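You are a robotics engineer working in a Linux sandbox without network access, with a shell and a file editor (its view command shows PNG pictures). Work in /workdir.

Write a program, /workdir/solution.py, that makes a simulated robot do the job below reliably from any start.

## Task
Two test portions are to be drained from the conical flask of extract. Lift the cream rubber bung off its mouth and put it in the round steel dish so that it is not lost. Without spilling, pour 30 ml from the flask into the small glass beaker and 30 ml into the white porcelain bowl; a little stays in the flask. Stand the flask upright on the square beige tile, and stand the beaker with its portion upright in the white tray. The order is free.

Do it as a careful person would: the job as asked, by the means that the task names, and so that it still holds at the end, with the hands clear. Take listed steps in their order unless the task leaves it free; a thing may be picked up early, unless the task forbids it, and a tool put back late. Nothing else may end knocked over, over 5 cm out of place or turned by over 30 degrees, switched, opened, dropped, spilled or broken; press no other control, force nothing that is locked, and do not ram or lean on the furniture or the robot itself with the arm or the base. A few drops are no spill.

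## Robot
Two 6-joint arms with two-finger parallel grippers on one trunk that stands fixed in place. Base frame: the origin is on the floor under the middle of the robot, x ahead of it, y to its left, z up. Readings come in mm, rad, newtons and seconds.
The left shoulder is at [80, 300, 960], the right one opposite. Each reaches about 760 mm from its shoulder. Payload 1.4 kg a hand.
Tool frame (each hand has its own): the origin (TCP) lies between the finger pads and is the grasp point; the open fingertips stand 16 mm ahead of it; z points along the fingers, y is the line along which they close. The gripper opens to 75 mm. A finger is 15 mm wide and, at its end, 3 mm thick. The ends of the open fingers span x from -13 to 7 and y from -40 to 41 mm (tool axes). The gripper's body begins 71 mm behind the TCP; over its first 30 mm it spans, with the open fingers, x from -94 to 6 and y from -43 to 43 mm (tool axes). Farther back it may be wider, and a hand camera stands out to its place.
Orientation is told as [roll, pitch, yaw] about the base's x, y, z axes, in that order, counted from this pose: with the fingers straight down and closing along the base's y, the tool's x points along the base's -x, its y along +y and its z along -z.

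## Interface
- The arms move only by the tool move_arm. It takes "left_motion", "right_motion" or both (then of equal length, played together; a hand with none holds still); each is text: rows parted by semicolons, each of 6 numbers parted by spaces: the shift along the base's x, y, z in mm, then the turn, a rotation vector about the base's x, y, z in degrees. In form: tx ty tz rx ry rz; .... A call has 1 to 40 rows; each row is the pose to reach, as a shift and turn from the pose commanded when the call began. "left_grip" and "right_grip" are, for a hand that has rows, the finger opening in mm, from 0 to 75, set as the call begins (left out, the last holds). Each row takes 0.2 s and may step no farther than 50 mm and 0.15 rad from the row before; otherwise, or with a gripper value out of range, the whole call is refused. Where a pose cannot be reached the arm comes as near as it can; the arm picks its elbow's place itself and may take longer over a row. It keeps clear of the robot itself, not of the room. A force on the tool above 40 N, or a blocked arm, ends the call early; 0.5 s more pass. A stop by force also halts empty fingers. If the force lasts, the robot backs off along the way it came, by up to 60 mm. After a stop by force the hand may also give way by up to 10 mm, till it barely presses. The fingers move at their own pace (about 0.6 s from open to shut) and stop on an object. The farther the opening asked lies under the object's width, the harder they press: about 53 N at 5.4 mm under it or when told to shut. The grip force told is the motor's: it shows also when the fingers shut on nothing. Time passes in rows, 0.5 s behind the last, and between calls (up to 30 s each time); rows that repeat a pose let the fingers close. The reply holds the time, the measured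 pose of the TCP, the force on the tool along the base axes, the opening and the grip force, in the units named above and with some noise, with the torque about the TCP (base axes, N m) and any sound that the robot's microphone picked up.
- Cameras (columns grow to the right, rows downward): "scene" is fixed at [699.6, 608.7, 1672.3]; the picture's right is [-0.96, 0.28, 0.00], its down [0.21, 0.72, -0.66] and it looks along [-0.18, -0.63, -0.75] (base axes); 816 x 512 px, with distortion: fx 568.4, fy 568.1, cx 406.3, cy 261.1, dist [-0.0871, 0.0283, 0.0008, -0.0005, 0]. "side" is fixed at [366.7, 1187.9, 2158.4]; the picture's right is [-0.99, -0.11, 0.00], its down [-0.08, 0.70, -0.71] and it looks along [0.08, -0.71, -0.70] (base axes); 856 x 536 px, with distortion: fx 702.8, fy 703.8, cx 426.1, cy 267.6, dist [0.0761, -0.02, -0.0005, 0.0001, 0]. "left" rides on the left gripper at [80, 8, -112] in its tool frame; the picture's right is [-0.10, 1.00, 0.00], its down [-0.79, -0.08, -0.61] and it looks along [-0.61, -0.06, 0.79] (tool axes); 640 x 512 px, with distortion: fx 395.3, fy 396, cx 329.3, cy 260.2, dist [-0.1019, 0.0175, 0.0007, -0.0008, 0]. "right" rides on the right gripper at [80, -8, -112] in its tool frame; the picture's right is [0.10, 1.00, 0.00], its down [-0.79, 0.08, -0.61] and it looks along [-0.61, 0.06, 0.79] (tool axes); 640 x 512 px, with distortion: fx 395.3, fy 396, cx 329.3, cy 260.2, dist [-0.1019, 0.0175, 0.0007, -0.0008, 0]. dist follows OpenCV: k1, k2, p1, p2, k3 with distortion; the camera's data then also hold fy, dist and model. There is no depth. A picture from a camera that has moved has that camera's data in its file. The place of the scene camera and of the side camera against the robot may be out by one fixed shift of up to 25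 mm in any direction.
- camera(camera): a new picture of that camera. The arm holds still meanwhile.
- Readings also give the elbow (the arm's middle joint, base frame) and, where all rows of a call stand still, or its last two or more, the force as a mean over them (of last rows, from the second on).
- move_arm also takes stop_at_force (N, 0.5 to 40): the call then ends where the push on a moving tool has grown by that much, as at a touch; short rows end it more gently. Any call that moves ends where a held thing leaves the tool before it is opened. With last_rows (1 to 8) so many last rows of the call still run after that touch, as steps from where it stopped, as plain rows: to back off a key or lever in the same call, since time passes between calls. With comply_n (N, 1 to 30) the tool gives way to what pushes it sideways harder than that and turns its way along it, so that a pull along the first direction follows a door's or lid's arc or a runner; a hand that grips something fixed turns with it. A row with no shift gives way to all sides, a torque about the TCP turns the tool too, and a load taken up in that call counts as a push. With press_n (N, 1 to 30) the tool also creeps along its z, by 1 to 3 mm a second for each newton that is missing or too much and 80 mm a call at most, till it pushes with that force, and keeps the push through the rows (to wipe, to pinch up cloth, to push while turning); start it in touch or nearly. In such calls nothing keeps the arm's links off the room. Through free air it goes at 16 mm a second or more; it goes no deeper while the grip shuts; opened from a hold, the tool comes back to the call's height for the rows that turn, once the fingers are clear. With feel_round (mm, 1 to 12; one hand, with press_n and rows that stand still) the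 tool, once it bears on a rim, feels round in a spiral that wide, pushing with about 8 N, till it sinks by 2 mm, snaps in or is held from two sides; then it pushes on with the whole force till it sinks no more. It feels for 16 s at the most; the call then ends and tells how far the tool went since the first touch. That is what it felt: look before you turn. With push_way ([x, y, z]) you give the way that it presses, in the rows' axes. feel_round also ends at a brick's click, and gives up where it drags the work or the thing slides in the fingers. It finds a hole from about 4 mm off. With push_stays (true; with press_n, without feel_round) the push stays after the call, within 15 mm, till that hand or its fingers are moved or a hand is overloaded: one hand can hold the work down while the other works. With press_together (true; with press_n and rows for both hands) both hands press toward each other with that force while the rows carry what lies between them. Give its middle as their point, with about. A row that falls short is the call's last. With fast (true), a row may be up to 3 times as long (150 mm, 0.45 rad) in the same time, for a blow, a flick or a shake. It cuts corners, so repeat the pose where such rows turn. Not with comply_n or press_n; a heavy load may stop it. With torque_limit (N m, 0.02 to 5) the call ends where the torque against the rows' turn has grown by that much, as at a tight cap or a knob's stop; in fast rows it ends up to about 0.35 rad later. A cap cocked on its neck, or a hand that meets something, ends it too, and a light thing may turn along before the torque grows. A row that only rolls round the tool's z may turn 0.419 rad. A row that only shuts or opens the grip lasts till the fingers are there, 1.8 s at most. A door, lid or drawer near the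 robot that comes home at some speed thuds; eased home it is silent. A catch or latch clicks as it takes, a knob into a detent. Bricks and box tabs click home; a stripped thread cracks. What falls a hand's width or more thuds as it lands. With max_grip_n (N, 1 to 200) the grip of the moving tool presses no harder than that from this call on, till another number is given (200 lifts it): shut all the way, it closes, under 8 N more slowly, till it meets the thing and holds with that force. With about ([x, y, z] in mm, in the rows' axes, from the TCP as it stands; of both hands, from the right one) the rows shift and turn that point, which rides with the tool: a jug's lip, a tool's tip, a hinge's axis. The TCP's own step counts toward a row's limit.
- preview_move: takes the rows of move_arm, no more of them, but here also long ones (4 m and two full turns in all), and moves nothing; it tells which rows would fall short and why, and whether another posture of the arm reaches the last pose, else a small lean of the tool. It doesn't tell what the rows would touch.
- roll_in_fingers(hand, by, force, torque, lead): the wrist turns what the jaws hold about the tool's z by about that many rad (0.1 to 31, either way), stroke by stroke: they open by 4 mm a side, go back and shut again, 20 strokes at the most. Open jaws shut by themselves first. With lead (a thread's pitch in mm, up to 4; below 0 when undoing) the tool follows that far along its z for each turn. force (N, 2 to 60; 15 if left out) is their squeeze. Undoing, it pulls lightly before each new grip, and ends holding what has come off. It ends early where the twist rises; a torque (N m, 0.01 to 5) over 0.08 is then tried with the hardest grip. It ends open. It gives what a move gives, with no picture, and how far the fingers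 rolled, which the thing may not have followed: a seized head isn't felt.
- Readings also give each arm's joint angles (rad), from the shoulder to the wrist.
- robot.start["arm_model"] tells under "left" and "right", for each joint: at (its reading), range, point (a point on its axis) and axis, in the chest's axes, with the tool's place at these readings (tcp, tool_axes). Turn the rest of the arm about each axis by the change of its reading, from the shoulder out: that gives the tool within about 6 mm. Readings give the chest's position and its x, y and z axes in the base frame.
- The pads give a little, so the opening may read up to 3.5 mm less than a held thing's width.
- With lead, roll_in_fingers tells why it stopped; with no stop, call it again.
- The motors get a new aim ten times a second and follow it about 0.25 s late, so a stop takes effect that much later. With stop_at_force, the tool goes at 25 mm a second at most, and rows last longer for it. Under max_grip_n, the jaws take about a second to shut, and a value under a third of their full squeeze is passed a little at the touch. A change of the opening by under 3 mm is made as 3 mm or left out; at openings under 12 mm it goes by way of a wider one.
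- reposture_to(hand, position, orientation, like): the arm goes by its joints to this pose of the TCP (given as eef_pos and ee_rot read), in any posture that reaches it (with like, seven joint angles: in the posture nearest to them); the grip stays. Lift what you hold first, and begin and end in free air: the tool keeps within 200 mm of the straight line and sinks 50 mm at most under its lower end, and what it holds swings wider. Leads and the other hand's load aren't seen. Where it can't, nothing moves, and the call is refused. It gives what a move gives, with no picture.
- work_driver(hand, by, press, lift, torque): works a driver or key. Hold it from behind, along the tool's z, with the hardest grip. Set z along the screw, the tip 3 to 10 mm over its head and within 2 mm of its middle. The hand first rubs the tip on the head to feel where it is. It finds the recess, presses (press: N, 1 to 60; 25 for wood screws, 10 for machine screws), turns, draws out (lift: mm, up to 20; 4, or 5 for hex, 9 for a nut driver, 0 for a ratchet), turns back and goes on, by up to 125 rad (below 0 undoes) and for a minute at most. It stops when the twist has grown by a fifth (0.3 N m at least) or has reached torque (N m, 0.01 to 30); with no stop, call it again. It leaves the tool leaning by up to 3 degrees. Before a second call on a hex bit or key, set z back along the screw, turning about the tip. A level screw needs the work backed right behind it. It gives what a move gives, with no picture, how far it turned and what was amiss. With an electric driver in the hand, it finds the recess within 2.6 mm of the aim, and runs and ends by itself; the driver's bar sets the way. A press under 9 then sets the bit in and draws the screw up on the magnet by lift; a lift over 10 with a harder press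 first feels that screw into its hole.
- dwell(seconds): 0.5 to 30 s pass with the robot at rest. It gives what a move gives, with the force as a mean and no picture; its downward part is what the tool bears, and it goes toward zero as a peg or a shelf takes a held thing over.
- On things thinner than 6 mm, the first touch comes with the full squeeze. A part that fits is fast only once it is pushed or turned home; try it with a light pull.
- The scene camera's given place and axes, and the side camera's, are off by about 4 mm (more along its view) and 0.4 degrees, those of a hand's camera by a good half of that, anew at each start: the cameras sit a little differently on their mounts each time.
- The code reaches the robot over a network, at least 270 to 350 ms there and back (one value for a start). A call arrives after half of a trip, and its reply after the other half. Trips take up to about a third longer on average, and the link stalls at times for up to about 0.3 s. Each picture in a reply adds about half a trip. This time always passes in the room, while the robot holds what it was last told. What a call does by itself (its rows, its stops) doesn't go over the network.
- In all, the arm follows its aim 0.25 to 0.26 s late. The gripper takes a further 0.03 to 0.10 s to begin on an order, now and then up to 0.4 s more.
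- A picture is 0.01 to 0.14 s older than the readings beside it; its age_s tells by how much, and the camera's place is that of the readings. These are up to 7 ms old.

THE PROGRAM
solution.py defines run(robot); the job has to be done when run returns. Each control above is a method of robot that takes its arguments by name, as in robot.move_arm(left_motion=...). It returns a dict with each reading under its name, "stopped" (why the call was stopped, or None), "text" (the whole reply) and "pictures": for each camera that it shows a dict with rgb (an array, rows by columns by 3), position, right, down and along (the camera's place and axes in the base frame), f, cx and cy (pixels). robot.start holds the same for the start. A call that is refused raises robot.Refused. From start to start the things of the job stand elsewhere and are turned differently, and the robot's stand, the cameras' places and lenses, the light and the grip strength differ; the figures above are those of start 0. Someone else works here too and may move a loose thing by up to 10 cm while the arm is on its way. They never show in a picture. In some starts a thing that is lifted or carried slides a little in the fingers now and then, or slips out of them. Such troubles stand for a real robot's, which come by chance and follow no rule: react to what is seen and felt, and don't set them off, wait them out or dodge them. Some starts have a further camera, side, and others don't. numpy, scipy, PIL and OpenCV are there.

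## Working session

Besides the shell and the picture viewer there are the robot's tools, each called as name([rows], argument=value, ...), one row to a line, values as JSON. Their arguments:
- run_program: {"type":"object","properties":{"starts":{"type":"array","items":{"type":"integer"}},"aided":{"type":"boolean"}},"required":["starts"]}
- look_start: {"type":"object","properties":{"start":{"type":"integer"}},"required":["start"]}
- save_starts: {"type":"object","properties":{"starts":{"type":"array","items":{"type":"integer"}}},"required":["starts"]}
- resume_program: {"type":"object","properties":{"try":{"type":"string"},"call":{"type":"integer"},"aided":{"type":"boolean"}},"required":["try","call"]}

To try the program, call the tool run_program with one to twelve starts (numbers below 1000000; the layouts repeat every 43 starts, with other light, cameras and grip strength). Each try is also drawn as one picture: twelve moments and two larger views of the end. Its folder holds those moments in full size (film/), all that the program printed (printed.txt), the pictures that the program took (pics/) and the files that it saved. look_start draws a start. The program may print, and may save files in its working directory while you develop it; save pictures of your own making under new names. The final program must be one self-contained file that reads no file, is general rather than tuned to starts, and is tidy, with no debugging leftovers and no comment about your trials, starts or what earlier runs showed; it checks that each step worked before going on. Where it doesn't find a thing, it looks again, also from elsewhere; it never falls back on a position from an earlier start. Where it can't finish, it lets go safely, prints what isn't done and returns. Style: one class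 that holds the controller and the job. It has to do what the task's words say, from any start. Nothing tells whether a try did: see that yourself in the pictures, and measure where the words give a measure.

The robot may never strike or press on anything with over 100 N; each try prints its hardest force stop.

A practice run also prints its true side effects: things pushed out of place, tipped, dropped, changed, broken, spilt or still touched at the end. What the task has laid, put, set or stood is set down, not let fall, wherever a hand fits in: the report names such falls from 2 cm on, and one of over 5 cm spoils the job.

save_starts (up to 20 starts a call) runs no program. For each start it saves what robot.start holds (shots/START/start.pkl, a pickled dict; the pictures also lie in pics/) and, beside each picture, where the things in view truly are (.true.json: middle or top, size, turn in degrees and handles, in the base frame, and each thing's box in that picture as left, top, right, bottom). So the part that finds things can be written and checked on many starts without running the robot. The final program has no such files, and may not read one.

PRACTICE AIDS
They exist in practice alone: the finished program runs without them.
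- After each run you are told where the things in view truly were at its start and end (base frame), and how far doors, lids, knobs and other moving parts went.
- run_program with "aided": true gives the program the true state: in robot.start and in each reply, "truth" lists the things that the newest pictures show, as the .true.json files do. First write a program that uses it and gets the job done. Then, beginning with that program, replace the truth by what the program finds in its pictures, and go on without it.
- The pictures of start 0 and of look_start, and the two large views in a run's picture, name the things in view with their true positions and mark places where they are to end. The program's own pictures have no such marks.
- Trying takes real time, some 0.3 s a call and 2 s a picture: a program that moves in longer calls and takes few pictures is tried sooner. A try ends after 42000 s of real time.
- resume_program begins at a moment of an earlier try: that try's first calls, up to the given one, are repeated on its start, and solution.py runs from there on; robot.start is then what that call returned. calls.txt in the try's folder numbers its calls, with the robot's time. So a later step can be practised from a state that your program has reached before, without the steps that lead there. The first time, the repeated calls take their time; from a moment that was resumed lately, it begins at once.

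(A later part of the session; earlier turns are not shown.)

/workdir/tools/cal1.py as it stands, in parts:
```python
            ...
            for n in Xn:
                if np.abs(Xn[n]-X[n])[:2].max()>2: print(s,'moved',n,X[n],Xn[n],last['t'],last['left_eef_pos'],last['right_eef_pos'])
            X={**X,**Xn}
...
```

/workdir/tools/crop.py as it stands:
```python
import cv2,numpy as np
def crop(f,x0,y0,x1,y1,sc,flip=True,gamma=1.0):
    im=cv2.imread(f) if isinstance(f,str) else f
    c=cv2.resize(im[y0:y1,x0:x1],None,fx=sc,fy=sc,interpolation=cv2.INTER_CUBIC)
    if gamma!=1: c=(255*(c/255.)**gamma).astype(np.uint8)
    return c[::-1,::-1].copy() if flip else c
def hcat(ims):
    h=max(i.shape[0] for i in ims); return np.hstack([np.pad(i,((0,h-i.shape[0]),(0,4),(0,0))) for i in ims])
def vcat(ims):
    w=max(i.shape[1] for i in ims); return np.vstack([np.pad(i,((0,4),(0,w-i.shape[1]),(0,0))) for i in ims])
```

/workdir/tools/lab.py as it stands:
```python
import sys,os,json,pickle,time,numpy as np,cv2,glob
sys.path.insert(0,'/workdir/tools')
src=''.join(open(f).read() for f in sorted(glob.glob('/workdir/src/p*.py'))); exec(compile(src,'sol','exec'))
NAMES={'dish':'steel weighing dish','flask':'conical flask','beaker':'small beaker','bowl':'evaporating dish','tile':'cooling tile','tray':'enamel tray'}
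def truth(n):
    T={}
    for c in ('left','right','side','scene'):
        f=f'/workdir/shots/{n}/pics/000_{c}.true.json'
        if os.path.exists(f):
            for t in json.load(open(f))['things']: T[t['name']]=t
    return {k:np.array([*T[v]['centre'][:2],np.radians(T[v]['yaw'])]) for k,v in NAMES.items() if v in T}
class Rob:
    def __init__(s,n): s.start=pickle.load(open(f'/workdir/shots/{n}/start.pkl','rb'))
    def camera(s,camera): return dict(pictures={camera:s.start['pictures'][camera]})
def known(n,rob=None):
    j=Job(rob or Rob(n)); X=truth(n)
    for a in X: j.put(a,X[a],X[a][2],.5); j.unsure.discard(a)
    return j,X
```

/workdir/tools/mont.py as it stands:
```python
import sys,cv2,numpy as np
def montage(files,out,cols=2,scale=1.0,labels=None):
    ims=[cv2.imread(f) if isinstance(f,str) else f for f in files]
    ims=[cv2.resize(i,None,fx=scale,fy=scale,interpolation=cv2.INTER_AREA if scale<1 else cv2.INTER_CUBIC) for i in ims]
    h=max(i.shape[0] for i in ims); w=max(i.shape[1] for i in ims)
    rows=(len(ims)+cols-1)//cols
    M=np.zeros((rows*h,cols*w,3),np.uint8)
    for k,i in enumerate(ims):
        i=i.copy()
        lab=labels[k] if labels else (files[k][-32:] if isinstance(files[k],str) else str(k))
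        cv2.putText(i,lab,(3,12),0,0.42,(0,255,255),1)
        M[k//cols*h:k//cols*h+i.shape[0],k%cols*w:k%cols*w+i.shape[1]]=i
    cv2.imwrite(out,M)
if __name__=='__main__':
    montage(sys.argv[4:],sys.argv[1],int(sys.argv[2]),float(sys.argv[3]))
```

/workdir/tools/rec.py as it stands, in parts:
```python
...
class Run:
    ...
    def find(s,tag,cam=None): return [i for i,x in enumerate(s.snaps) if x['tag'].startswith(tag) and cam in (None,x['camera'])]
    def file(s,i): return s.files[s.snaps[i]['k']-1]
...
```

```bash
cd /workdir; cat src/p5_pour.py; cat tools/dev.py tools/x_job.py tools/mk.sh tools/lg.sh
```

```text
    # ------------------------------------------------------------ pouring

    def pour_pose(self, plan, tilt, grip=None):
        """The tool's pose for a tilt of the flask, with the lip as low over the vessel as the hand allows."""
        grip = self.in_hand("flask") if grip is None else grip
        radius, rim = BULK[plan.vessel][0]
        axes = rotation(UP * plan.heading) @ rotation([0, tilt, 0]) @ rotation(-UP * plan.side)
        lip = UP * (rim + max(0, 205 * np.cos(tilt) - 6)) - SETBACK[plan.vessel] * rotation(UP * plan.heading)[:, 0]
        flask = pose(lip - axes @ [LIP_RADIUS * np.cos(plan.side), LIP_RADIUS * np.sin(plan.side), FLASK_HEIGHT], axes)
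        tool = flask @ np.linalg.inv(grip)
        x, y, z, size = np.vstack([moved_balls(tool, hand_balls(held_width("flask", grip))),
                                   moved_balls(flask, thing_balls("flask"))]).T
        floor = np.clip(rim - 2 * (np.hypot(x, y) - size - radius - 2), 5, rim) + RIM_GAP
        return shifted(tool, self.spot(plan.vessel) + UP * (max((floor + size - z).max(), 0) + plan.rise))

    def pour_poses(self, plan, grip=None):
        """Poses along the whole of a pour."""
        tilts = np.r_[np.array([0, 15, 27, 42, 60, 78, 89]) * DEG, LAST_TILT[plan.vessel]]
        return [self.pour_pose(plan, tilt, grip) for tilt in tilts]

    def fall(self, plan, grip):
        """How high the lip is over the vessel's rim while the extract runs."""
        mouth = apply(self.pour_pose(plan, LAST_TILT[plan.vessel] - 5 * DEG, grip) @ grip, UP * FLASK_HEIGHT)
        return mouth[2] - LIP_RADIUS - self.spot(plan.vessel)[2] - BULK[plan.vessel][0][1]

    def pour_plans(self, vessel, grip, margin=6, highest=40):
        """The ways to tip the flask over a vessel that the right arm can follow to the end, the best first."""
        ahead = self.heading("right", self.spot(vessel))
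        kinds = [SimpleNamespace(vessel=vessel, heading=0, side=side * DEG, rise=rise)
                 for side in POUR_SIDES for rise in (0, 5, 11, 18)]
        for kind in kinds:
            kind.fall = self.fall(kind, grip)
            kind.flaw = 0.025 * kind.fall + 0.15 * (kind.side < 0)
        for kind in sorted(kinds, key=lambda kind: kind.flaw):
            for turn in (0, 12, -12, 25, -25, 40, -40, 55, -55) if kind.fall <= highest else ():
                plan = SimpleNamespace(**{**vars(kind), "heading": ahead + kind.side + turn * DEG})
                if self.clear_path("right", self.pour_poses(plan, grip), margin, [vessel], ("flask", grip)):
                    yield plan

    def lookouts(self, plan, grip):
        """Poses from which the left hand's camera can read the level during a pour, as (flaw, pose), best first."""
        goals = self.pour_poses(plan, grip)
        path = self.solve_all("right", goals, self.seed("right", goals[0][:3, 3]))
        busy, blocking = (self.swept("right", part, ("flask", grip)) for part in (path, path[-2:]))
        target = self.spot(plan.vessel) + UP * 17
        if plan.vessel == "bowl":
            blocking = np.vstack([blocking, moved_balls(self.where("beaker"), thing_balls("beaker"))])
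        wall = ring(24 if plan.vessel == "beaker" else 33, 0, 0, 36)
        choices = []
        for distance in (260, 300, 350, 420):
            for rank, elevation in enumerate(WATCH_ANGLES[plan.vessel]):
                for turn in range(-75, 46, 15):
                    goal = self.vantage("left", target, distance, elevation * DEG, turn * DEG)
                    eye = (goal @ self.arms["left"].mount)[:3, 3]
                    side = facing(wall, eye - target)
                    read = wall[side > 0.7 if plan.vessel == "beaker" else side < 0.2, :3] + target
                    choices.append((distance / 1000 + 0.05 * rank - in_sight(eye, read, blocking).mean() + 0.74, goal))
        for flaw, goal in sorted(choices, key=lambda choice: choice[0]):
            angles = self.solve("left", goal, self.seed("left", goal[:3, 3]), SLACK) if flaw < 0.7 else None
            if angles is not None and self.room("left", [angles], ["arm", "flask"]) > 25:
                balls = self.swept("left", [angles])
                if apart(balls, busy) > ARM_GAP + 8 and not ((balls[:, 0] > 610) & (balls[:, 1] > 260)).any():
                    yield flaw, goal

    def plan_pour(self, vessel, grip):
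        """Ways to pour into a vessel with a good view of its level, the best first."""
        ranked = []
        for _, plan in zip(range(16), self.pour_plans(vessel, grip)):
            if len(ranked) > 2 and min(flaw for flaw, _ in ranked) < plan.flaw + 0.15:
                break
            ranked += [(flaw + plan.flaw, plan) for _, (flaw, _) in zip([0], self.lookouts(plan, grip))]
        return [plan for _, plan in sorted(ranked, key=lambda entry: entry[0])]

    def take_position(self, vessel, tried):
        """Hold the flask upright over a vessel, with the left hand's camera on it; gives the plan, or None."""
        for _ in range(5):
            self.withdraw("left")
            planned, grip = self.spot(vessel), self.in_hand("flask")
            plans = self.plan_pour(vessel, grip)
            if not plans:
                return None
            plan = plans[tried % len(plans)]
            lookouts = [goal for _, (_, goal) in zip(range(8), self.lookouts(plan, grip))]
            arrived = self.travel("right", self.pour_pose(plan, 0))
            self.look(*HANDS)
            self.check_hold("right")
            if arrived and np.linalg.norm(self.spot(vessel) - planned) < 12:
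                arrived = any(self.travel("left", goal) for goal in lookouts)
                self.look(*HANDS)
            if np.linalg.norm(self.spot(vessel) - planned) < 12:
                if arrived and self.solve_all("right", self.pour_poses(plan)) is not None:
                    return plan
                tried += 1
        return None

    def tilt(self):
        return np.arccos(np.clip(self.where("flask")[2, 2], -1, 1))

    def tip(self, plan, tilt, speed):
        """Tip the flask about its lip."""
        tilts = np.linspace(self.tilt(), tilt, int(abs(tilt - self.tilt()) / (4 * DEG)) + 2)[1:]
        path = self.solve_all("right", [self.pour_pose(plan, value) for value in tilts])
        return path is not None and self.run_path("right", path, speed)

    def tip_on(self, plan, tilt, step):
        """Tip the flask a little further. The motors' aims move on as they are, so no joint turns back."""
        path = self.solve_all("right", [self.pour_pose(plan, tilt), self.pour_pose(plan, tilt + step)])
        aim = self.arms["right"].aim
        return path is not None and self.send("right", [aim + share * (path[1] - path[0]) for share in (0.3, 0.7, 1)])

    def gauge(self, vessel):
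        """What a vessel holds (ml), as the left hand's camera reads it."""
        view = self.take_view("left")
        frame = self.relative(view, vessel)
        edges = contour(vessel, np.linalg.inv(frame)[:3, 3], filled=True)
        return volume(vessel, liquid_level(view, vessel, fitted(view, edges, frame)))

    def lean(self, plan):
        """Tip the flask to where it is about to run; whether it and the vessel are then where they should be."""
        planned = self.spot(plan.vessel)
        for short, speed in ((28, 18), (12, 10)):
            arrived = self.tip(plan, self.brink - short * DEG, speed)
            self.look(*HANDS)
            self.check_hold("right")
            if not arrived or np.linalg.norm(self.spot(plan.vessel) - planned) > 12:
                return False
        return True

    def dose(self, plan):
        """Tip on, step by step, until what the vessel holds and what is on its way make a portion.

        Each step frees some more extract, which takes seconds to run out. The gauge corrects this reckoning.
        """
        vessel, rate = plan.vessel, YIELD[plan.vessel]
        before = amount = self.portions[vessel]
        tilt = min(self.brink + 0.4 * (PORTION - amount) / rate - 0.4 * DEG, LAST_TILT[vessel])
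        tipped, astir = self.tip(plan, tilt, 10), False
        for _ in range(16):
            for glance in range(7):
                coming = max(self.tilt() - self.brink, 0) * rate
                run = coming * (0.28 if glance else 0.45)
                reading = self.gauge(vessel)
                astir = astir or abs(reading - before) > 0.8
                if reading < LEAST_READING[vessel]:
                    error = min(LEAST_READING[vessel] - amount - run, 0)
                else:
                    error = reading + astir * ASTIR[vessel] - amount - run
                amount += run + 0.45 * np.clip(error, -6, 8)
                self.portions[vessel] = amount
                self.brink += run / rate
                if amount + 0.5 * (coming - run) > PORTION - 0.6:
                    self.brink = min(self.brink, self.tilt())
                    return
                if glance >= 2 and amount + coming - run < PORTION:
                    break
            wanted = np.clip(0.75 * (PORTION + 1 - amount - coming + run), 2, 8.5)
            step = min(wanted / rate, LAST_TILT[vessel] - tilt)
            if not tipped or step < 0.1 * DEG or not self.tip_on(plan, tilt, step):
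                return
            tilt += step

    def pour(self, vessel):
        """Pour a portion into a vessel, check it at rest and top it up; whether that is done."""
        arm, plan = self.arms["right"], None
        for tried in range(4):
            plan = plan or self.take_position(vessel, tried)
            if plan is None:
                break
            before = self.portions[vessel]
            try:
                ready = self.lean(plan)
                if ready:
                    self.dose(plan)
            finally:
                if arm.held:
                    arm.weight -= 0.01 * (self.portions[vessel] - before)
                    self.tip(plan, max(self.tilt() - 25 * DEG, 0), 18)
                    self.tip(plan, 0, 22)
            self.look(*HANDS)
            if not ready:
                plan = None
                continue
            self.reply = self.robot.dwell(seconds=3)
            self.portions[vessel] = np.median([self.gauge(vessel) for _ in range(3)])
            if self.portions[vessel] > PORTION - 3 or self.brink > LAST_TILT[vessel] - 0.5 * DEG:
                self.due.remove(vessel)
                break
        self.withdraw("left")
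        return vessel not in self.due

    def drain(self):
        """Pour what is due from the held flask, then stand it on the tile."""
        return all(self.pour(vessel) for vessel in list(self.due)) and self.stand("right", "tile")


# ======================= development harness
import json,pickle,time,copy,traceback,os
NAMES={'dish':'steel weighing dish','flask':'conical flask','beaker':'small beaker','bowl':'evaporating dish','tile':'cooling tile','tray':'enamel tray','bung':'rubber bung'}
class Rec:
    def __init__(s,robot):
        s.r=robot; s.start=robot.start; s.Refused=getattr(robot,'Refused',Exception); s.calls=[]; s.npic=0; s.truth={}; s.t=0; s.note(s.start)
        if len(s.start.get('pictures',{}))<3: s.start=pickle.load(open('/workdir/shots/0/start.pkl','rb'))
    def note(s,r):
        for t in r.get('truth') or []: s.truth[t['name']]=t
        s.t=r.get('t',s.t)
    def __getattr__(s,name):
        f=getattr(s.r,name)
        def g(**k):
            if len(s.calls)>1500: raise SystemExit('too many calls')
            r=f(**k); s.note(r); s.npic+=name=='camera'
            s.calls.append((name,k,{a:({c:{x:y for x,y in p.items() if x!='rgb'} for c,p in b.items()} if a=='pictures' else b) for a,b in r.items()},time.time())); return r
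        return g
def layout(robot):
    T={t['name']:t for t in robot.start.get('truth') or []}
    for n in range(40):
        for t in json.load(open(f'/workdir/shots/{n}/pics/000_scene.true.json'))['things']:
            if t['name']=='conical flask' and 'conical flask' in T and np.linalg.norm(np.subtract(t['centre'],T[t['name']]['centre']))<2: return n
class Dev(Job):
    def __init__(s,robot):
        Job.__init__(s,robot); s.snaps=[]; s.logf=open('log.txt','w'); s.t0=time.time(); s.depth=0; s.tag=''
    def log(s,*a):
        print('%4d %6.1f #%d p%d'%(time.time()-s.t0,s.robot.t,len(s.robot.calls),s.robot.npic),' '*s.depth,*a,file=s.logf,flush=True)
    def take_view(s,camera):
        v=Job.take_view(s,camera)
        s.snaps.append(dict(k=s.robot.npic,call=len(s.robot.calls),camera=camera,tag=s.tag,t=s.robot.t,truth=copy.deepcopy(s.robot.truth),
            job=copy.deepcopy({k:x for k,x in s.__dict__.items() if k not in('robot','snaps','logf','reply','random') and not callable(x)}),reply={k:x for k,x in s.reply.items() if k!='pictures'}))
        return v
    def errors(s):
        out=''
        for n in s.anchor:
            t=s.robot.truth.get(NAMES[n])
            if t:
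                F=s.where(n); c=apply(F,UP*BULK[n][-1][1]/2); out+=' %s%s'%(n[:2]+n[-1],(c-t['centre']).round().astype(int).tolist())
                if s.holder(n): out+=' tilt %.1f/%s'%(np.degrees(np.arccos(F[2,2])),t.get('tilt'))
        return out.replace(', ',',')
    def look(s,*h):
        V=Job.look(s,*h); held=[(x,a) for x,a in s.arms.items() if a.held]
        s.log('look',''.join(x[0] for x in h),s.errors(),'|',' '.join('%s %.2f'%(n[:2]+n[-1],s.presence(V,n)[0]) for n in s.anchor),*['slip %.1f'%slippage(a.grip,s.in_hand(a.held)) for x,a in held]); return V
    def gauge(s,v):
        t=s.tilt()/DEG if s.holder('flask') else 0; s.tag='gauge %s %.1f'%(v,t); k=len(s.snaps)
        try: r=super().gauge(v)
        finally: s.tag=''
        x=''; T=s.robot.truth.get(NAMES['flask']); V=s.robot.truth.get(NAMES[v])
        if T and V and t>60:
            F=s.where('flask'); d=F[:3,2]*[1,1,0]; d/=np.linalg.norm(d); m=np.subtract(T['centre'],V['centre'])+69*F[:3,2]; x='lip %d %d %d'%(m@d,np.cross(d,m)[2],m[2]-16.5-BULK[v][0][1]/2)
        s.log('GAUGE',v,'%.1f/%s'%(t,T and T.get('tilt')),'%.1f'%r,'est %.1f'%s.portions[v],'snap',k,x); return r
    def attempt(s,step):
        def g():
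            try: step()
            except InterruptedError as e: s.log('TROUBLE',e); raise
        Job.attempt(g)
    def send(s,hand,aims,**o):
        r=Job.send(s,hand,aims,**o)
        if not r: s.log('SHORT',s.reply['stopped'],[k for k in s.reply if 'reach' in k])
        return r
    def save(s): pickle.dump(dict(snaps=s.snaps,calls=s.robot.calls),open('rec.pkl','wb'))
def traced(cls,names):
    for nm in names:
        def mk(nm,f):
            def g(s,*a,**k):
                s.depth+=1
                try: r=f(s,*a,**k)
                finally: s.depth-=1
                x=''
                if a and isinstance(a[0],str) and a[0] in HANDS:
                    T=s.tool(a[0]); x='%s dip %.0f w %.1f'%(T[:3,3].round().astype(int).tolist(),-np.degrees(np.arcsin(T[2,2])),s.opening(a[0]))
                    if len(a)>1 and np.shape(a[1])==(4,4): e=gap(a[1],T); x+=' err %s %.1f'%(e[:3].round(1).tolist(),np.degrees(np.linalg.norm(e[3:])))
                if nm=='take_position' and r: x=str(r)[9:].replace('np.float64','')
                s.log(nm,*[y for y in a if isinstance(y,str)],'->',round(float(r),1) if isinstance(r,(float,np.floating)) else r if isinstance(r,(bool,np.bool_,type(None))) else '.',x); return r
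            return g
        if hasattr(cls,nm): setattr(cls,nm,mk(nm,getattr(cls,nm)))
traced(Dev,['travel','straight','settle','reach_for','grip','pick','stand','lower','set_down','locate','stow_bung','tip','arrange','shift_thing','survey','pour','take_position','carry'])
def main(robot):
    job=(WRAP(Dev) if 'WRAP' in globals() else Dev)(Rec(robot))
    try: script(job)
    except Exception: job.log(traceback.format_exc()); print(traceback.format_exc()[-600:])
    finally: job.log('end'); job.save()
DUMP={0:'beaker',5:'beaker',20:'beaker',15:'bowl',8:'bowl',6:'bowl',24:'flask',13:'flask',27:'flask'}
def bowl_ways(j):
    c=j.spot('bowl')
    for hand in ('left','right'):
      for dip in (60,50,70):
        for turn in (0,-20,20,-40,40):
          for sg in (1,-1):
            h=j.heading(hand,c)+turn*DEG; Rz=rotation(UP*h); ax=Rz[:,0]*sg; A=rotation(ax*-22*DEG)@pointing(h,dip*DEG); G=pose(c+Rz[:,1]*38.5*sg+UP*27,A)
            p=G[:3,3]+UP*105; seq=[backed(G,70),G,pose(p,A)]+[pose(p,rotation(ax*a*DEG)@A) for a in (30,55,75,88)]
            if j.clear_path(hand,seq,-6,['bowl']): yield hand,seq
def script(j):
    n=layout(j.robot); j.log('layout',n); d=DUMP.get(n)
    if not d: return j.work()
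    j.survey(); j.unstop()
    if d=='flask':
        j.arrange(); assert j.pick('right','flask'); SETBACK['tile']=0; LAST_TILT['tile']=110*DEG; g=j.in_hand('flask')
        P=[SimpleNamespace(vessel='tile',side=s*DEG,rise=r,heading=j.heading('right',j.spot('tile'))+(s+t)*DEG) for r in (50,90) for s in (70,-70,85,-85) for t in (0,20,-20)]
        plan=next(p for p in P if j.clear_path('right',j.pour_poses(p),8,(),('flask',g)))
        assert j.travel('right',j.pour_pose(plan,0)); j.tip(plan,110*DEG,25); j.robot.dwell(seconds=1.5); j.tag='dump'
        for c in j.fixed+list(HANDS): j.take_view(c)
        return
    if d=='beaker': j.due=['beaker']
    j.share_out(); j.withdraw('right'); j.log(j.portions)
    if any(j.travel('left',j.vantage('left',j.spot(d)+UP*17,x,WATCH_ANGLES[d][0]*DEG)) for x in (260,300,360)): j.look('left'); j.gauge(d)
    if d=='beaker':
        assert j.pick('left','beaker'); T=j.tool('left'); h=j.heading('left',T[:3,3]); p=T[:3,3]+UP*55; ax=rotation(UP*h)[:,0]
        assert j.straight('left',pose(p,T[:3,:3])); j.arms['left'].held=None
        for a in (-35,-70,-90,-100,-106): j.straight('left',pose(p,rotation(ax*a*DEG)@T[:3,:3]))
    else:
        j.withdraw('left'); j.serve(); j.withdraw('left')
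        hand,seq=next(bowl_ways(j))
        j.grip(hand,26); assert j.travel(hand,seq[0],ignore=['bowl']); j.look(hand); hand2,seq2=next(bowl_ways(j)); seq=seq2 if hand2==hand and np.linalg.norm(gap(seq2[1],seq[1])[:3])<15 else seq
        j.straight(hand,seq[1]); j.settle(hand,seq[1]); j.grip(hand,0)
        for G in seq[2:]: j.straight(hand,G)
    j.robot.dwell(seconds=1); j.tag='dump'
    for c in j.fixed+list(HANDS): j.take_view(c)
cd /workdir; (cat src/p*.py tools/dev.py $1; echo "LIMIT=$2"; cat tools/dog.py) > solution.py
sed 's/try\[[^ ]* tie\[[^ ]* //; s/dih\[[^ ]* //' /workdir/runs/$1/log.txt | cut -c1-${2:-175}
```

```bash
cd /workdir; bash tools/lg.sh 015_start8 200 | sed -n 28,135p | grep -v GAUGE
```

```text
 148   73.2 #44 p28    grip right -> 47.5 [529, -265, 815] dip 45 w 47.5
 151   76.8 #45 p28    straight right -> True [532, -262, 881] dip 45 w 47.5 err [1.3, -0.9, 3.7] 0.6
 154   78.4 #46 p28    grip right -> 74.5 [532, -262, 881] dip 45 w 74.5
 154   78.4 #46 p28   stow_bung right -> True [532, -262, 881] dip 45 w 74.5
 157   81.2 #47 p28   travel right -> True [433, -265, 919] dip 57 w 74.5 err [2.1, 0.5, 1.4] 0.4
 162   81.2 #50 p31   look r  bol[-11,-3,-1] flk[-13,-4,0] ber[-11,-5,-1] bug[-12,-3,-2] | try 0.78 tie 0.86 bol 0.95 dih 0.63 flk 0.89 ber 0.78 bug 0.88
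 162   81.2 #50 p31  carry right bung -> None [432, -265, 916] dip 58 w 74.5
 164   81.2 #50 p31  arrange -> None 
 164   81.2 #50 p31     travel right -> False [432, -265, 916] dip 58 w 74.5 err [161.8, 211.5, 48.4] 20.0
 170   88.3 #51 p31     travel right -> True [540, -77, 975] dip 49 w 74.5 err [0.3, -0.7, 0.4] 0.3
 176   88.3 #54 p34     look r  bol[-12,-3,0] flk[-13,-4,0] ber[-11,-5,0] | try 0.79 tie 0.91 bol 0.93 dih 0.11 flk 0.90 ber 0.73
 183   94.7 #55 p34     travel right -> True [621, -49, 927] dip 18 w 74.5 err [1.0, 0.7, 1.3] 0.1
 188   94.7 #58 p37     look r  bol[-12,-3,0] flk[-13,-4,0] ber[-11,-5,0] | try 0.78 tie 0.82 bol 0.92 dih 0.00 flk 0.77 ber 0.80
 192   99.4 #59 p37     straight right -> True [658, -33, 904] dip 18 w 74.5 err [0.8, 1.3, -0.5] 0.2
 196   99.4 #62 p40     look r  bol[-12,-3,0] flk[-14,-4,0] ber[-11,-5,0] | try 0.76 tie 0.82 bol 0.91 dih 0.25 flk 0.79 ber 0.80
 199  103.6 #63 p40     straight right -> True [676, -23, 898] dip 18 w 74.5 err [0.0, -0.6, -0.0] 0.2
 203  103.6 #66 p43     look r  bol[-12,-3,-1] flk[-14,-4,0] ber[-12,-5,0] | try 0.76 tie 0.82 bol 0.92 dih 0.33 flk 0.71 ber 0.80
 209  110.2 #69 p43     settle right -> 1.7 [675, -24, 896] dip 18 w 74.5 err [0.3, 0.2, 1.7] 0.2
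 209  110.2 #69 p43    reach_for right flask -> True [675, -24, 896] dip 18 w 74.5
 213  112.7 #70 p43    grip right -> 39.2 [675, -24, 895] dip 18 w 39.2
 224  117.3 #72 p43   TROUBLE the flask slipped out of the fingers
 227  119.5 #73 p43   grip right -> 74.8 [673, -25, 950] dip 15 w 74.8
 231  123.2 #74 p43   straight right -> True [614, -52, 955] dip 18 w 74.8 err [4.6, 2.0, 23.1] 3.1
 231  123.2 #74 p43    travel right -> False [614, -52, 955] dip 18 w 74.8 err [-19.7, -0.1, 10.3] 38.8
 235  126.4 #75 p43    travel right -> True [535, -79, 955] dip 53 w 74.8 err [4.4, 2.9, 21.2] 3.6
 240  126.4 #78 p46    look r  bol[-12,-3,-1] flk[-8,-1,0] ber[-12,-5,0] | try 0.76 tie 0.91 bol 0.93 dih -0.05 flk 0.24 ber 0.73
 241  126.4 #78 p46   locate right flask -> True [537, -82, 956] dip 52 w 74.8
 241  126.4 #78 p46  carry right flask -> None [537, -82, 956] dip 52 w 74.8
 243  126.4 #78 p46  arrange -> None 
 243  126.4 #78 p46     travel right -> False [537, -82, 956] dip 52 w 74.8 err [51.7, 26.5, 9.3] 4.5
 248  132.6 #79 p46     travel right -> True [530, -80, 959] dip 52 w 74.8 err [3.9, 0.5, 17.2] 2.6
 253  132.6 #82 p49     look r  bol[-12,-3,-1] flk[-14,-4,0] ber[-12,-5,0] | try 0.77 tie 0.91 bol 0.93 dih -0.06 flk 0.86 ber 0.73
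 259  138.6 #83 p49     travel right -> True [611, -52, 905] dip 22 w 74.8 err [5.9, 2.6, 23.1] 3.9
 264  138.6 #86 p52     look r  bol[-12,-3,-1] flk[-14,-4,0] ber[-12,-5,0] | try 0.78 tie 0.86 bol 0.91 dih 0.00 flk 0.79 ber 0.81
 268  143.3 #87 p52     straight right -> True [652, -34, 890] dip 19 w 74.8 err [1.2, 1.0, 13.4] 1.4
 273  143.3 #90 p55     look r  bol[-13,-3,-1] flk[-14,-4,0] ber[-12,-5,0] | try 0.78 tie 0.84 bol 0.90 dih 0.14 flk 0.74 ber 0.79
 277  147.5 #91 p55     straight right -> True [668, -26, 881] dip 20 w 74.8 err [2.7, 0.9, 16.6] 2.4
 282  147.5 #94 p58     look r  bol[-13,-3,-1] flk[-14,-4,0] ber[-12,-5,0] | try 0.77 tie 0.84 bol 0.91 dih 0.24 flk 0.71 ber 0.81
 289  154.1 #97 p58     settle right -> 2.7 [672, -26, 899] dip 18 w 74.8 err [-1.5, 0.9, -2.1] 0.5
 289  154.1 #97 p58    reach_for right flask -> True [672, -26, 899] dip 18 w 74.8
 293  156.5 #98 p58    grip right -> 37.3 [672, -26, 899] dip 18 w 37.3
 303  161.4 #100 p58    straight right -> True [661, -30, 932] dip 19 w 37.3 err [3.8, 0.4, 9.4] 1.4
 310  161.4 #103 p61    look r  bol[-13,-3,0] flk[-15,-4,1] tilt 1.3/2 ber[-12,-5,0] | try 0.78 tie 0.80 bol 0.93 dih 0.66 flk 0.68 ber 0.80 slip 0.1
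 310  161.4 #103 p61   pick right flask -> True [660, -31, 929] dip 19 w 37.3
 327  170.7 #104 p61     travel right -> True [531, -12, 1010] dip 22 w 37.3 err [6.0, 3.3, 21.9] 4.2
 337  170.7 #108 p65     look lr  bol[-12,-2,0] flk[-14,-2,1] tilt 5.0/5 ber[-11,-5,0] | try 0.83 tie 0.79 bol 0.69 dih 0.41 flk 0.56 ber 0.83 slip 0.1
 349  177.4 #109 p65     travel left -> True [475, 164, 971] dip 57 w 75.1 err [0.0, -0.2, 0.6] 0.6
 359  177.4 #113 p69     look lr  bol[-11,-3,0] flk[-12,-2,2] tilt 4.8/5 ber[-10,-5,0] | try 0.85 tie 0.64 bol 0.87 dih 0.29 flk 0.59 ber 0.72 slip 0.2
 359  177.4 #113 p69    take_position beaker -> . (vessel='beaker', heading=(2.262368038658122), side=0.6981317007977318, rise=0, fall=(6.473129205183227), flaw=(0.1618282301295807))
 373  185.3 #114 p69    tip -> True 
 384  185.3 #118 p73    look lr  bol[-11,-3,0] flk[-12,-3,-1] tilt 61.1/61 ber[-10,-5,0] | try 0.85 tie 0.76 bol 0.90 dih 0.50 flk 0.74 ber 0.70 slip 0.5
 411  191.7 #119 p73    tip -> True 
 427  191.7 #123 p77    look lr  bol[-11,-3,-1] flk[-12,-4,-1] tilt 77.5/79 ber[-10,-5,0] | try 0.87 tie 0.86 bol 0.88 dih 0.68 flk 0.51 ber 0.67 slip 0.6
 508  197.6 #124 p77    tip -> True 
 786  207.2 #134 p84    tip -> True 
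 802  212.7 #135 p84    tip -> True 
 815  212.7 #139 p88    look lr  bol[-11,-3,-1] flk[-11,-3,1] tilt 9.0/7 ber[-9,-5,0] | try 0.85 tie 0.72 bol 0.87 dih 0.34 flk 0.61 ber 0.74 slip 0.8
 847  224.9 #144 p91    travel left -> True [329, 285, 1024] dip 52 w 75.1 err [0.9, 0.2, -1.2] 0.3
 847  224.9 #144 p91   pour beaker -> True 
 864  231.0 #145 p91     travel right -> True [507, -123, 983] dip 22 w 36.2 err [2.4, 2.0, 17.6] 3.4
 873  231.0 #149 p95     look lr  bol[-11,-3,0] flk[-14,-8,-4] tilt 2.9/1 ber[-9,-4,0] | try 0.75 tie 0.71 bol 0.94 dih 0.53 flk 0.42 ber 0.69 slip 0.6
 885  238.1 #150 p95     travel left -> True [441, 26, 996] dip 67 w 75.1 err [0.1, -0.3, -0.4] 0.3
 896  238.1 #154 p99     look lr  bol[-10,-3,-1] flk[-14,-4,2] tilt 2.6/1 ber[-9,-4,0] | try 0.73 tie 0.72 bol 0.93 dih 0.59 flk 0.56 ber 0.57 slip 0.7
 896  238.1 #154 p99    take_position bowl -> . (vessel='bowl', heading=(2.2932654736989013), side=0.8726646259971648, rise=0, fall=(9.29614139840487), flaw=(0.23240353496012178))
 912  246.5 #155 p99    tip -> True 
 920  246.5 #159 p103    look lr  bol[-10,-3,-1] flk[-13,-1,-1] tilt 71.1/70 ber[-9,-4,0] | try 0.78 tie 0.87 bol 0.72 dih 0.57 flk 0.43 ber 0.59 slip 0.9
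 930  252.6 #160 p103    tip -> True 
 940  252.6 #164 p107    look lr  bol[-10,-2,-1] flk[-11,-3,-1] tilt 82.6/82 ber[-9,-4,0] | try 0.78 tie 0.87 bol 0.49 dih 0.45 flk 0.43 ber 0.60 slip 0.8
 975  258.8 #165 p107    tip -> True 
1279  275.6 #185 p122    tip -> True 
1304  281.4 #186 p122    tip -> True 
1316  281.4 #190 p126    look lr  bol[-10,-3,-1] flk[-15,0,4] tilt 0.6/3 ber[-9,-4,0] | try 0.68 tie 0.75 bol 0.73 dih 0.46 flk 0.69 ber 0.43 slip 0.9
1339  294.0 #195 p129    travel left -> True [330, 287, 1023] dip 52 w 75.1 err [-0.1, -1.7, -0.6] 0.7
1339  294.0 #195 p129   pour bowl -> True 
1352  302.0 #196 p129    travel right -> True [642, -315, 932] dip 27 w 35.9 err [3.7, 2.0, 17.3] 2.9
1362  302.0 #200 p133    look lr  bol[-10,-3,-1] flk[-13,-3,-1] tilt 6.5/6 ber[-9,-5,0] | try 0.83 tie 0.49 bol 0.78 dih 0.67 flk 0.49 ber 0.61 slip 0.8
1372  308.3 #201 p133     straight right -> True [653, -316, 911] dip 22 w 35.9 err [-0.6, 2.2, 8.2] 1.3
1380  308.3 #204 p136     look r  bol[-10,-3,-1] flk[-12,-3,-2] tilt 1.5/1 ber[-9,-5,0] | try 0.84 tie 0.58 bol 0.74 dih 0.80 flk 0.36 ber 0.44 slip 0.7
1392  315.2 #207 p136     settle right -> 3.2 [652, -314, 912] dip 20 w 35.9 err [0.8, 0.5, 3.1] 0.3
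1397  317.8 #208 p136     straight right -> True [653, -313, 910] dip 21 w 35.9 err [0.6, -0.6, -2.7] 0.5
```

```bash
cd /workdir; cat runs/015_start5/log.txt | cut -c1-220 | head -40; cat runs/015_start5/printed.txt; cat tools/v1.py tools/rec.py; ls runs/015_start5
```

```text
   0    0.0 #0 p0  layout 5
   4    3.6 #1 p0   travel left -> True [330, 285, 1024] dip 52 w 75.0 err [-0.4, -0.2, -1.1] 0.5
   8    7.3 #2 p0   travel right -> True [331, -285, 1026] dip 51 w 75.0 err [-1.2, -0.1, -2.6] 1.0
  22    7.3 #6 p4  survey -> None 
  22    7.3 #6 p4     travel right -> False [334, -284, 1031] dip 49 w 75.0 err [302.6, 279.6, -56.7] 10.1
  33   19.0 #7 p4     travel right -> True [582, -32, 986] dip 49 w 75.0 err [1.0, 0.6, -0.4] 0.2
  39   19.0 #10 p7     look r  try[4,-2,-1] tie[6,-1,-1] bol[5,-1,-1] ber[6,-1,-1] dih[6,0,-1] flk[6,-2,-1] | try 0.79 tie 0.87 bol 0.73 ber 0.73 dih 0.82 flk 0.81
  44   24.8 #11 p7     travel right -> True [669, 2, 970] dip 14 w 75.0 err [1.4, -0.2, -1.7] 0.2
  51   24.8 #14 p10     look r  try[5,-2,-1] tie[6,-1,-1] bol[5,-1,-1] ber[6,-1,-1] dih[6,0,-1] flk[6,-2,-1] | try 0.86 tie 0.86 bol 0.71 ber 0.82 dih 0.86 flk 0.67
  55   30.0 #15 p10     straight right -> True [707, 19, 944] dip 14 w 75.0 err [0.1, 1.1, 2.0] 0.1
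  60   30.0 #18 p13     look r  try[8,-1,0] tie[9,1,-1] bol[9,0,-1] ber[9,0,0] dih[9,1,0] flk[9,-1,-1] | try 0.80 tie 0.87 bol 0.71 ber 0.69 dih 0.86 flk 0.73
  60   30.0 #18 p13     straight right -> False [701, 16, 940] dip 15 w 75.0 err [26.4, 13.3, 1.6] 0.9
  66   35.7 #19 p13     straight right -> True [648, -10, 963] dip 15 w 75.0 err [-0.3, 0.1, 4.7] 0.7
  66   35.7 #19 p13     travel right -> False [648, -10, 963] dip 15 w 75.0 err [-6.5, 7.1, 12.9] 41.6
  70   39.0 #20 p13     travel right -> True [588, -30, 988] dip 49 w 75.0 err [-0.0, 0.8, -1.8] 0.4
  75   39.0 #23 p16     look r  try[8,-1,0] tie[10,1,-1] bol[9,0,-1] ber[10,0,0] dih[10,2,0] flk[10,-1,0] | try 0.79 tie 0.86 bol 0.73 ber 0.74 dih 0.82 flk 0.83
  76   39.0 #23 p16    reach_for right bung -> False [593, -31, 989] dip 48 w 75.0
  76   39.0 #23 p16   pick right bung -> False [593, -31, 989] dip 48 w 75.0
  76   39.0 #23 p16  carry right bung -> None [593, -31, 989] dip 48 w 75.0
  77   39.0 #23 p16     travel left -> False [337, 283, 1031] dip 49 w 75.0 err [304.0, -222.5, -55.7] 8.6
  77   39.0 #23 p16     travel left -> False [337, 283, 1031] dip 49 w 75.0 err [248.9, -200.4, -45.0] 3.4
  77   39.0 #23 p16     travel left -> False [337, 283, 1031] dip 49 w 75.0 err [293.9, -218.4, -4.1] 18.2
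  85   46.9 #24 p16     travel left -> True [530, 105, 1021] dip 49 w 75.0 err [0.1, 0.4, 0.3] 0.3
  90   46.9 #27 p19     look l  try[9,-1,0] tie[11,1,0] bol[10,0,-1] ber[10,0,0] dih[11,2,0] flk[11,-1,0] | try 0.83 tie 0.89 bol 0.73 ber 0.86 dih 0.82 flk 0.82
  91   46.9 #27 p19     travel left -> False [531, 105, 1015] dip 50 w 75.0 err [142.0, -50.2, -46.6] 35.6
  91   46.9 #27 p19     travel left -> False [531, 105, 1015] dip 50 w 75.0 err [111.1, -44.3, -39.8] 7.4
  91   46.9 #27 p19     travel left -> False [531, 105, 1015] dip 50 w 75.0 err [56.0, -22.3, -29.0] 0.7
  91   46.9 #27 p19     travel left -> False [531, 105, 1015] dip 50 w 75.0 err [101.0, -40.3, 11.9] 17.4
  95   51.8 #28 p19     travel left -> True [531, 106, 1022] dip 49 w 75.0 err [-0.5, -0.5, -0.6] 0.2
  99   51.8 #31 p22     look l  try[10,-1,0] tie[11,1,-1] bol[10,0,-1] ber[10,0,0] dih[11,2,0] flk[11,-1,0] | try 0.84 tie 0.89 bol 0.72 ber 0.88 dih 0.81 flk 0.82
 100   51.8 #31 p22     travel left -> False [531, 104, 1021] dip 49 w 75.0 err [142.5, -49.5, -52.8] 35.2
 100   51.8 #31 p22     travel left -> False [531, 104, 1021] dip 49 w 75.0 err [111.5, -43.7, -46.0] 7.8
 100   51.8 #31 p22     travel left -> False [531, 104, 1021] dip 49 w 75.0 err [56.4, -21.6, -35.3] 0.3
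 100   51.8 #31 p22     travel left -> False [531, 104, 1021] dip 49 w 75.0 err [101.4, -39.6, 5.6] 17.8
 104   56.6 #32 p22     travel left -> True [530, 105, 1021] dip 49 w 75.0 err [0.8, -0.2, 0.2] 0.1
 108   56.6 #35 p25     look l  try[10,-1,0] tie[12,1,-1] bol[10,1,-1] ber[10,0,0] dih[11,2,0] flk[11,-1,0] | try 0.83 tie 0.89 bol 0.72 ber 0.87 dih 0.81 flk 0.82
 109   56.6 #35 p25     travel left -> False [530, 105, 1021] dip 49 w 75.0 err [143.6, -49.8, -52.2] 35.0
 109   56.6 #35 p25     travel left -> False [530, 105, 1021] dip 49 w 75.0 err [112.6, -44.0, -45.4] 8.0
 109   56.6 #35 p25     travel left -> False [530, 105, 1021] dip 49 w 75.0 err [57.5, -21.9, -34.7] 0.2
 109   56.6 #35 p25     travel left -> False [530, 105, 1021] dip 49 w 75.0 err [102.5, -39.9, 6.2] 18.0
ollow(hand, paced(self.arms[hand], [self.angles(hand)] + list(path), speed), **options)
           ~~~~~~~~~~~^^^^^^^^^^^^^^^^^^^^^^^^^^^^^^^^^^^^^^^^^^^^^^^^^^^^^^^^^^^^^^^^^^^^^^^^^^^^^^^^^^
  File "solution.py", line 1015, in follow
    return self.send(hand, aims + aims[-1:] * rest, **options)
           ~~~~~~~~~^^^^^^^^^^^^^^^^^^^^^^^^^^^^^^^^^^^^^^^^^^
  File "solution.py", line 1761, in send
    r=Job.send(s,hand,aims,**o)
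  File "solution.py", line 984, in send
    raise InterruptedError(f"the {name} slipped out of the fingers")
InterruptedError: the beaker slipped out of the fingers

from rec import *
def cropat(R,i,name,half,sc,z=17):
    j,v=R.view(i); F=j.relative(v,name); c=project(v,apply(F,UP*z)); s=v.focal[0]/apply(F,UP*z)[2]
    h=half*s; M=np.array([[sc/s,0,(h-c[0])*sc/s],[0,sc/s,(h-c[1])*sc/s]])
    im=cv2.warpAffine(v.rgb[...,::-1],M,(int(2*half*sc),)*2,flags=cv2.INTER_CUBIC)
    im=(255*(im/255.)**float(os.environ.get('G',0.7))).astype(np.uint8)
    return im[::-1,::-1].copy() if v.camera in HANDS else im
if __name__=='__main__':
    # v1.py half scale cols  RUN:name:z:i,j,k ...
    half,sc,cols=float(sys.argv[1]),float(sys.argv[2]),int(sys.argv[3]); ims=[];tags=[]
    for a in sys.argv[4:]:
        r,name,z,idx=a.split(':'); R=Run(r)
        for i in map(int,idx.split(',')):
            ims.append(cropat(R,i,name,half,sc,float(z))); tags.append('%s %d %s'%(r[9:],i,R.snaps[i]['tag'][6:]))
    montage(ims,'/workdir/view/a.png',cols,1.0,tags)
from lab import *
from mont import montage
from crop import *
class Run:
    def __init__(s,name):
        s.dir='/workdir/runs/'+name; R=pickle.load(open(s.dir+'/rec.pkl','rb')); s.snaps=R['snaps']; s.calls=R['calls']
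        s.files=sorted(glob.glob(s.dir+'/pics/*.png'),key=lambda f:int(os.path.basename(f).split('_')[0]))
        s.files=[f for f in s.files if not os.path.basename(f).startswith('000_')]
    def find(s,tag,cam=None): return [i for i,x in enumerate(s.snaps) if x['tag'].startswith(tag) and cam in (None,x['camera'])]
    def file(s,i): return s.files[s.snaps[i]['k']-1]
    def job(s,i):
        import copy
        x=s.snaps[i]; j=Job.__new__(Job); j.__dict__.update(copy.deepcopy(x['job'])); j.reply=x['reply']; j.random=np.random.default_rng(0); s.at=i; j.robot=s; return j
    def camera(s,camera):
        i=s.at
        while s.snaps[i]['camera']!=camera: i+=1
        d=dict(s.calls[s.snaps[i]['call']-1][2]['pictures'][camera]); d['rgb']=cv2.imread(s.file(i))[...,::-1]; s.at=i; return dict(pictures={camera:d})
    def view(s,i):
        j=s.job(i); return j,j.take_view(s.snaps[i]['camera'])
calls.txt
film
film.png
log.txt
pics
printed.txt
rec.pkl
solution.py
```

```bash
cd /workdir/tools; export OMP_NUM_THREADS=1 OPENBLAS_NUM_THREADS=1; tail -32 ../runs/015_start5/log.txt | cut -c1-200 | head -16; cat lab.py | head -30; python v1.py 55 3 4 015_start8:bowl:17:107,121,126,142 015_start15:bowl:17:101,105,110,126 015_start6:bowl:17:118,124,129,145
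```

```text
 265  149.6 #96 p68    settle left -> 1.1 [670, 121, 834] dip 42 w 75.0 err [-0.8, 0.1, -0.5] 0.4
 265  149.6 #96 p68   reach_for left beaker -> True [670, 121, 834] dip 42 w 75.0
 270  154.5 #97 p68   grip left -> 53.0 [670, 121, 835] dip 42 w 53.0
 280  159.6 #99 p68   straight left -> True [664, 123, 876] dip 42 w 53.0 err [0.6, -0.2, 4.2] 0.5
 287  159.6 #102 p71   look l  try[10,0,0] tie[11,1,-1] bol[11,1,-1] ber[11,0,-1] tilt 0.6/1 dih[11,2,0] flk[11,0,-1] | try 0.78 tie 0.84 bol 0.88 ber 0.60 dih 0.73 flk 0.72 slip 0.1
 287  159.6 #102 p71  pick left beaker -> True [663, 124, 875] dip 42 w 53.0
 295  164.8 #103 p71  Traceback (most recent call last):
  File "solution.py", line 1783, in main
    try: script(job)
         ~~~~~~^^^^^
  File "solution.py", line 1812, in script
    assert j.straight('left',pose(p,T[:3,:3])); j.arms['left'].held=None
           ~~~~~~~~~~^^^^^^^^^^^^^^^^^^^^^^^^^
  File "solution.py", line 1770, in g
    try: r=f(s,*a,**k)
           ~^^^^^^^^^^
import sys,os,json,pickle,time,numpy as np,cv2,glob
sys.path.insert(0,'/workdir/tools')
src=''.join(open(f).read() for f in sorted(glob.glob('/workdir/src/p*.py'))); exec(compile(src,'sol','exec'))
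NAMES={'dish':'steel weighing dish','flask':'conical flask','beaker':'small beaker','bowl':'evaporating dish','tile':'cooling tile','tray':'enamel tray'}
def truth(n):
    T={}
    for c in ('left','right','side','scene'):
        f=f'/workdir/shots/{n}/pics/000_{c}.true.json'
        if os.path.exists(f):
            for t in json.load(open(f))['things']: T[t['name']]=t
    return {k:np.array([*T[v]['centre'][:2],np.radians(T[v]['yaw'])]) for k,v in NAMES.items() if v in T}
class Rob:
    def __init__(s,n): s.start=pickle.load(open(f'/workdir/shots/{n}/start.pkl','rb'))
    def camera(s,camera): return dict(pictures={camera:s.start['pictures'][camera]})
def known(n,rob=None):
    j=Job(rob or Rob(n)); X=truth(n)
    for a in X: j.put(a,X[a],X[a][2],.5); j.unsure.discard(a)
    return j,X
```

View /workdir/view/a.png

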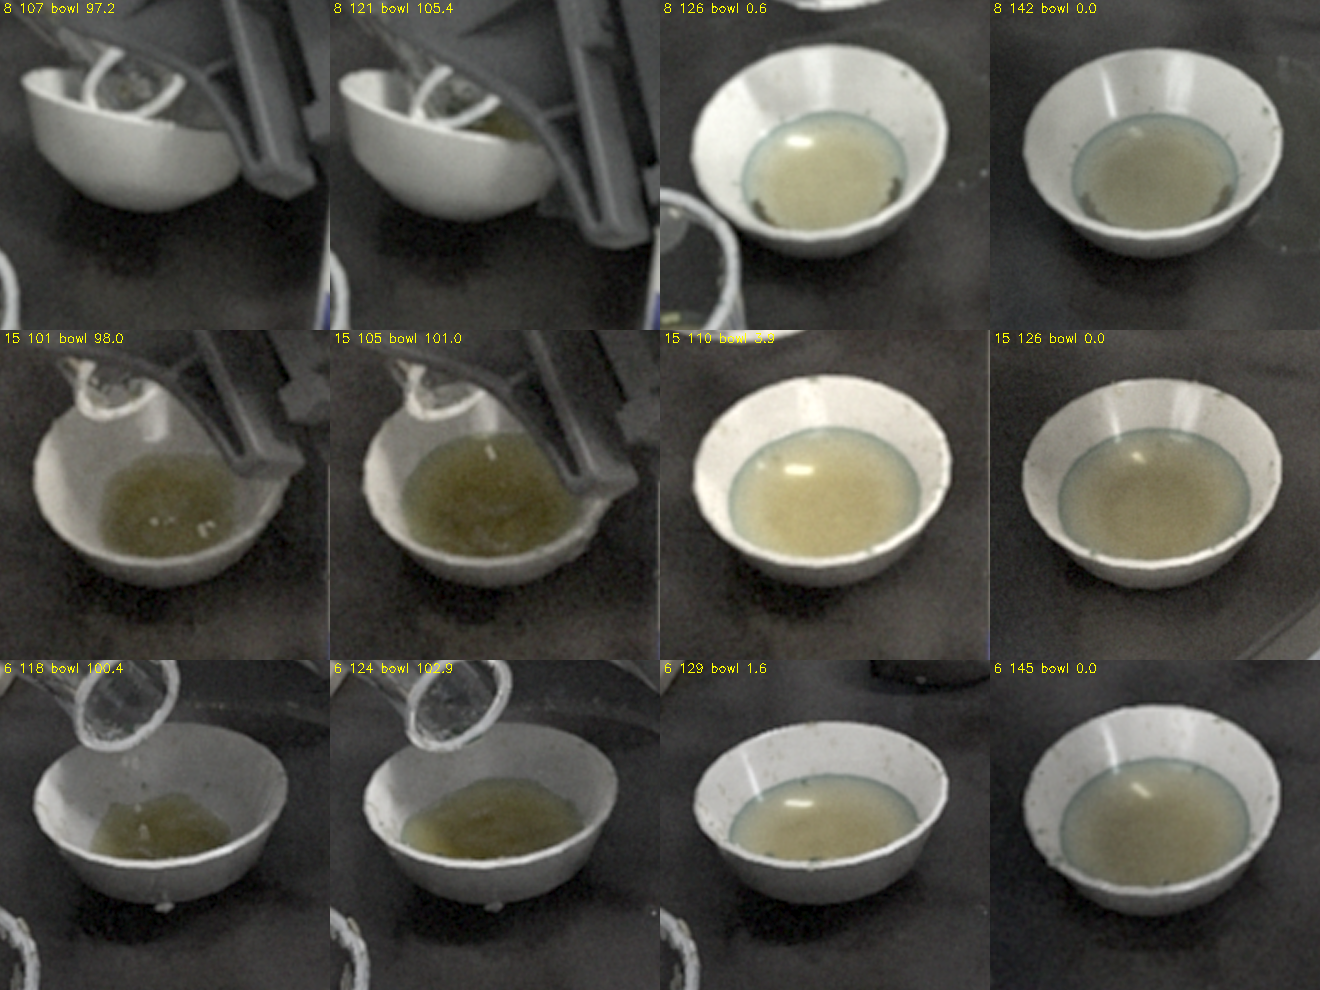

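```bash
cd /workdir/tools; export OMP_NUM_THREADS=1 OPENBLAS_NUM_THREADS=1; cat > t1.py <<'E'
from rec import *
ims=[];tags=[]
for r in ('015_start0','015_start20','015_start15','015_start6'):
    R=Run(r)
    for i in R.find('dump','left'):
        im=cv2.imread(R.file(i)); im=(255*(im/255.)**0.7).astype(np.uint8); ims.append(im[::-1,::-1].copy()); tags.append(r)
        T=R.snaps[i]['truth']; print(r,{k:(v.get('tilt'),v['centre']) for k,v in T.items() if 'beaker' in k or 'evap' in k})
montage(ims,'/workdir/view/a.png',2,1.0,tags)
R=Run('015_start8')
for k in range(69,74):
    c=R.calls[k]; print(k+1,c[0],{a:(b if len(str(b))<60 else str(b)[-50:]) for a,b in c[1].items()}); print('   ',c[2].get('stopped'),c[2].get('right_eef_pos'),c[2].get('right_ee_rot'),c[2].get('right_grip_width'))
print(R.calls[71][2]['text'][:1500])
R=Run('015_start5'); print(R.calls[102][2]['text'][:1500])
E
python t1.py
```

```text
015_start0 {'small beaker': (100, [568.0, 66.0, 930.0]), 'evaporating dish': (0, [509.0, -52.0, 805.0])}
015_start20 {'small beaker': (100, [589.0, 48.0, 935.0]), 'evaporating dish': (0, [485.0, -27.0, 805.0])}
015_start15 {'small beaker': (0, [650.0, 278.0, 828.0]), 'evaporating dish': (87, [524.0, 48.0, 883.0])}
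015_start6 {'small beaker': (0, [703.0, 236.0, 828.0]), 'evaporating dish': (90, [547.0, -18.0, 875.0])}
70 move_arm {'right_motion': '00 0.000 0.000;0.000 0.000 0.000 0.000 0.000 0.000', 'right_grip': 0, 'max_grip_n': 200}
    None [676.1, -13.8, 920.6] [0.185, -1.347, 0.241] 39.2
71 move_arm {'right_motion': '-2.298 0.002;4.428 2.047 21.501 1.410 -3.064 0.003'}
    None [676.6, -14.2, 922.1] [0.183, -1.351, 0.244] 39.2
72 move_arm {'right_motion': '.328 0.281;-11.011 -0.919 40.122 0.139 0.328 0.281'}
    stopped in row 10 (right hand): the held thing left the tool; the commanded pose is now the measured one [672.0, -14.7, 974.9] [0.242, -1.393, 0.187] 0.0
73 move_arm {'right_motion': '00 0.000 0.000;0.000 0.000 0.000 0.000 0.000 0.000', 'right_grip': 75, 'max_grip_n': 200}
    None [672.2, -15.1, 975.6] [0.25, -1.396, 0.18] 74.8
74 move_arm {'right_motion': ' -0.002;-58.396 -28.709 11.648 -0.971 2.037 -0.002'}
    None [614.3, -42.3, 979.6] [0.194, -1.344, 0.232] 74.8
t: 117.3
left_eef_pos: [329.0, 285.4, 1023.9]
left_ee_rot: [0.002, -0.668, -0.349]
left_contact_force: [0.9, -0.2, -0.7]
left_moment: [-0.01, 0.01, 0.0]
left_grip_width: 75.1
left_finger_force: 0.1
left_joint angles: [-0.042, -0.422, 0.0, 2.072, 0.859, 1.333, -0.312]
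left_elbow: [-28.1, 295.8, 1201.0]
right_eef_pos: [672.0, -14.7, 974.9]
right_ee_rot: [0.242, -1.393, 0.187]
right_contact_force: [0.6, -0.4, -0.1]
right_moment: [-0.01, 0.0, 0.02]
right_grip_width: 0.0
right_finger_force: 40.6
right_joint angles: [0.435, 0.796, 0.0, 1.361, -0.414, 1.571, 0.044]
right_elbow: [248.9, -212.1, 1145.0]
right joints allow a turn about the tool's z of: [1.92, -2.094]
chest position: [-0.1, -0.1, 960.0]
chest axes: [[1.0, 0.0, 0.0], [0.0, 1.0, 0.0], [0.0, 0.0, 1.0]]
stopped in row 10 (right hand): the held thing left the tool; the commanded pose is now the measured one
t: 164.8
left_eef_pos: [657.5, 121.9, 928.6]
left_ee_rot: [0.04, -0.805, -0.333]
left_contact_force: [0.4, 0.0, -0.8]
left_mean force: [-3.3, 1.53, -3.37]
left_moment: [-0.09, 0.01, -0.06]
left_grip_width: 39.1
left_finger_force: 0.1
left_joint angles: [0.295, 0.911, 0.0, 0.878, 0.546, 1.583, -0.026]
left_elbow: [278.9, 233.9, 1122.2]
right_eef_pos: [322.3, -285.2, 1020.2]
right_ee_rot: [0.028, -0.646, 0.33]
right_contact_force: [1.7, 1.4, 1.6]
right_mean force: [2.2, 0.62, 1.6]
right_moment: [-0.02, -0.04, -0.05]
right_grip_width: 75.0
right_finger_force: 0.0
right_joint angles: [-0.052, -0.422, 0.0, 2.075, 0.887, 1.318, -0.312]
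right_elbow: [-28.1, -294.8, 1200.9]
left joints allow a turn about the tool's z of: [1.92, -2.094]
chest position: [-0.1, -0.0, 960.0]
chest axes: [[1.0, 0.0, 0.0], [0.0, 1.0, 0.0], [0.0, 0.0, 1.0]]
stopped in row 12 (left hand): the held thing left the tool; the commanded pose is now the measured one
```

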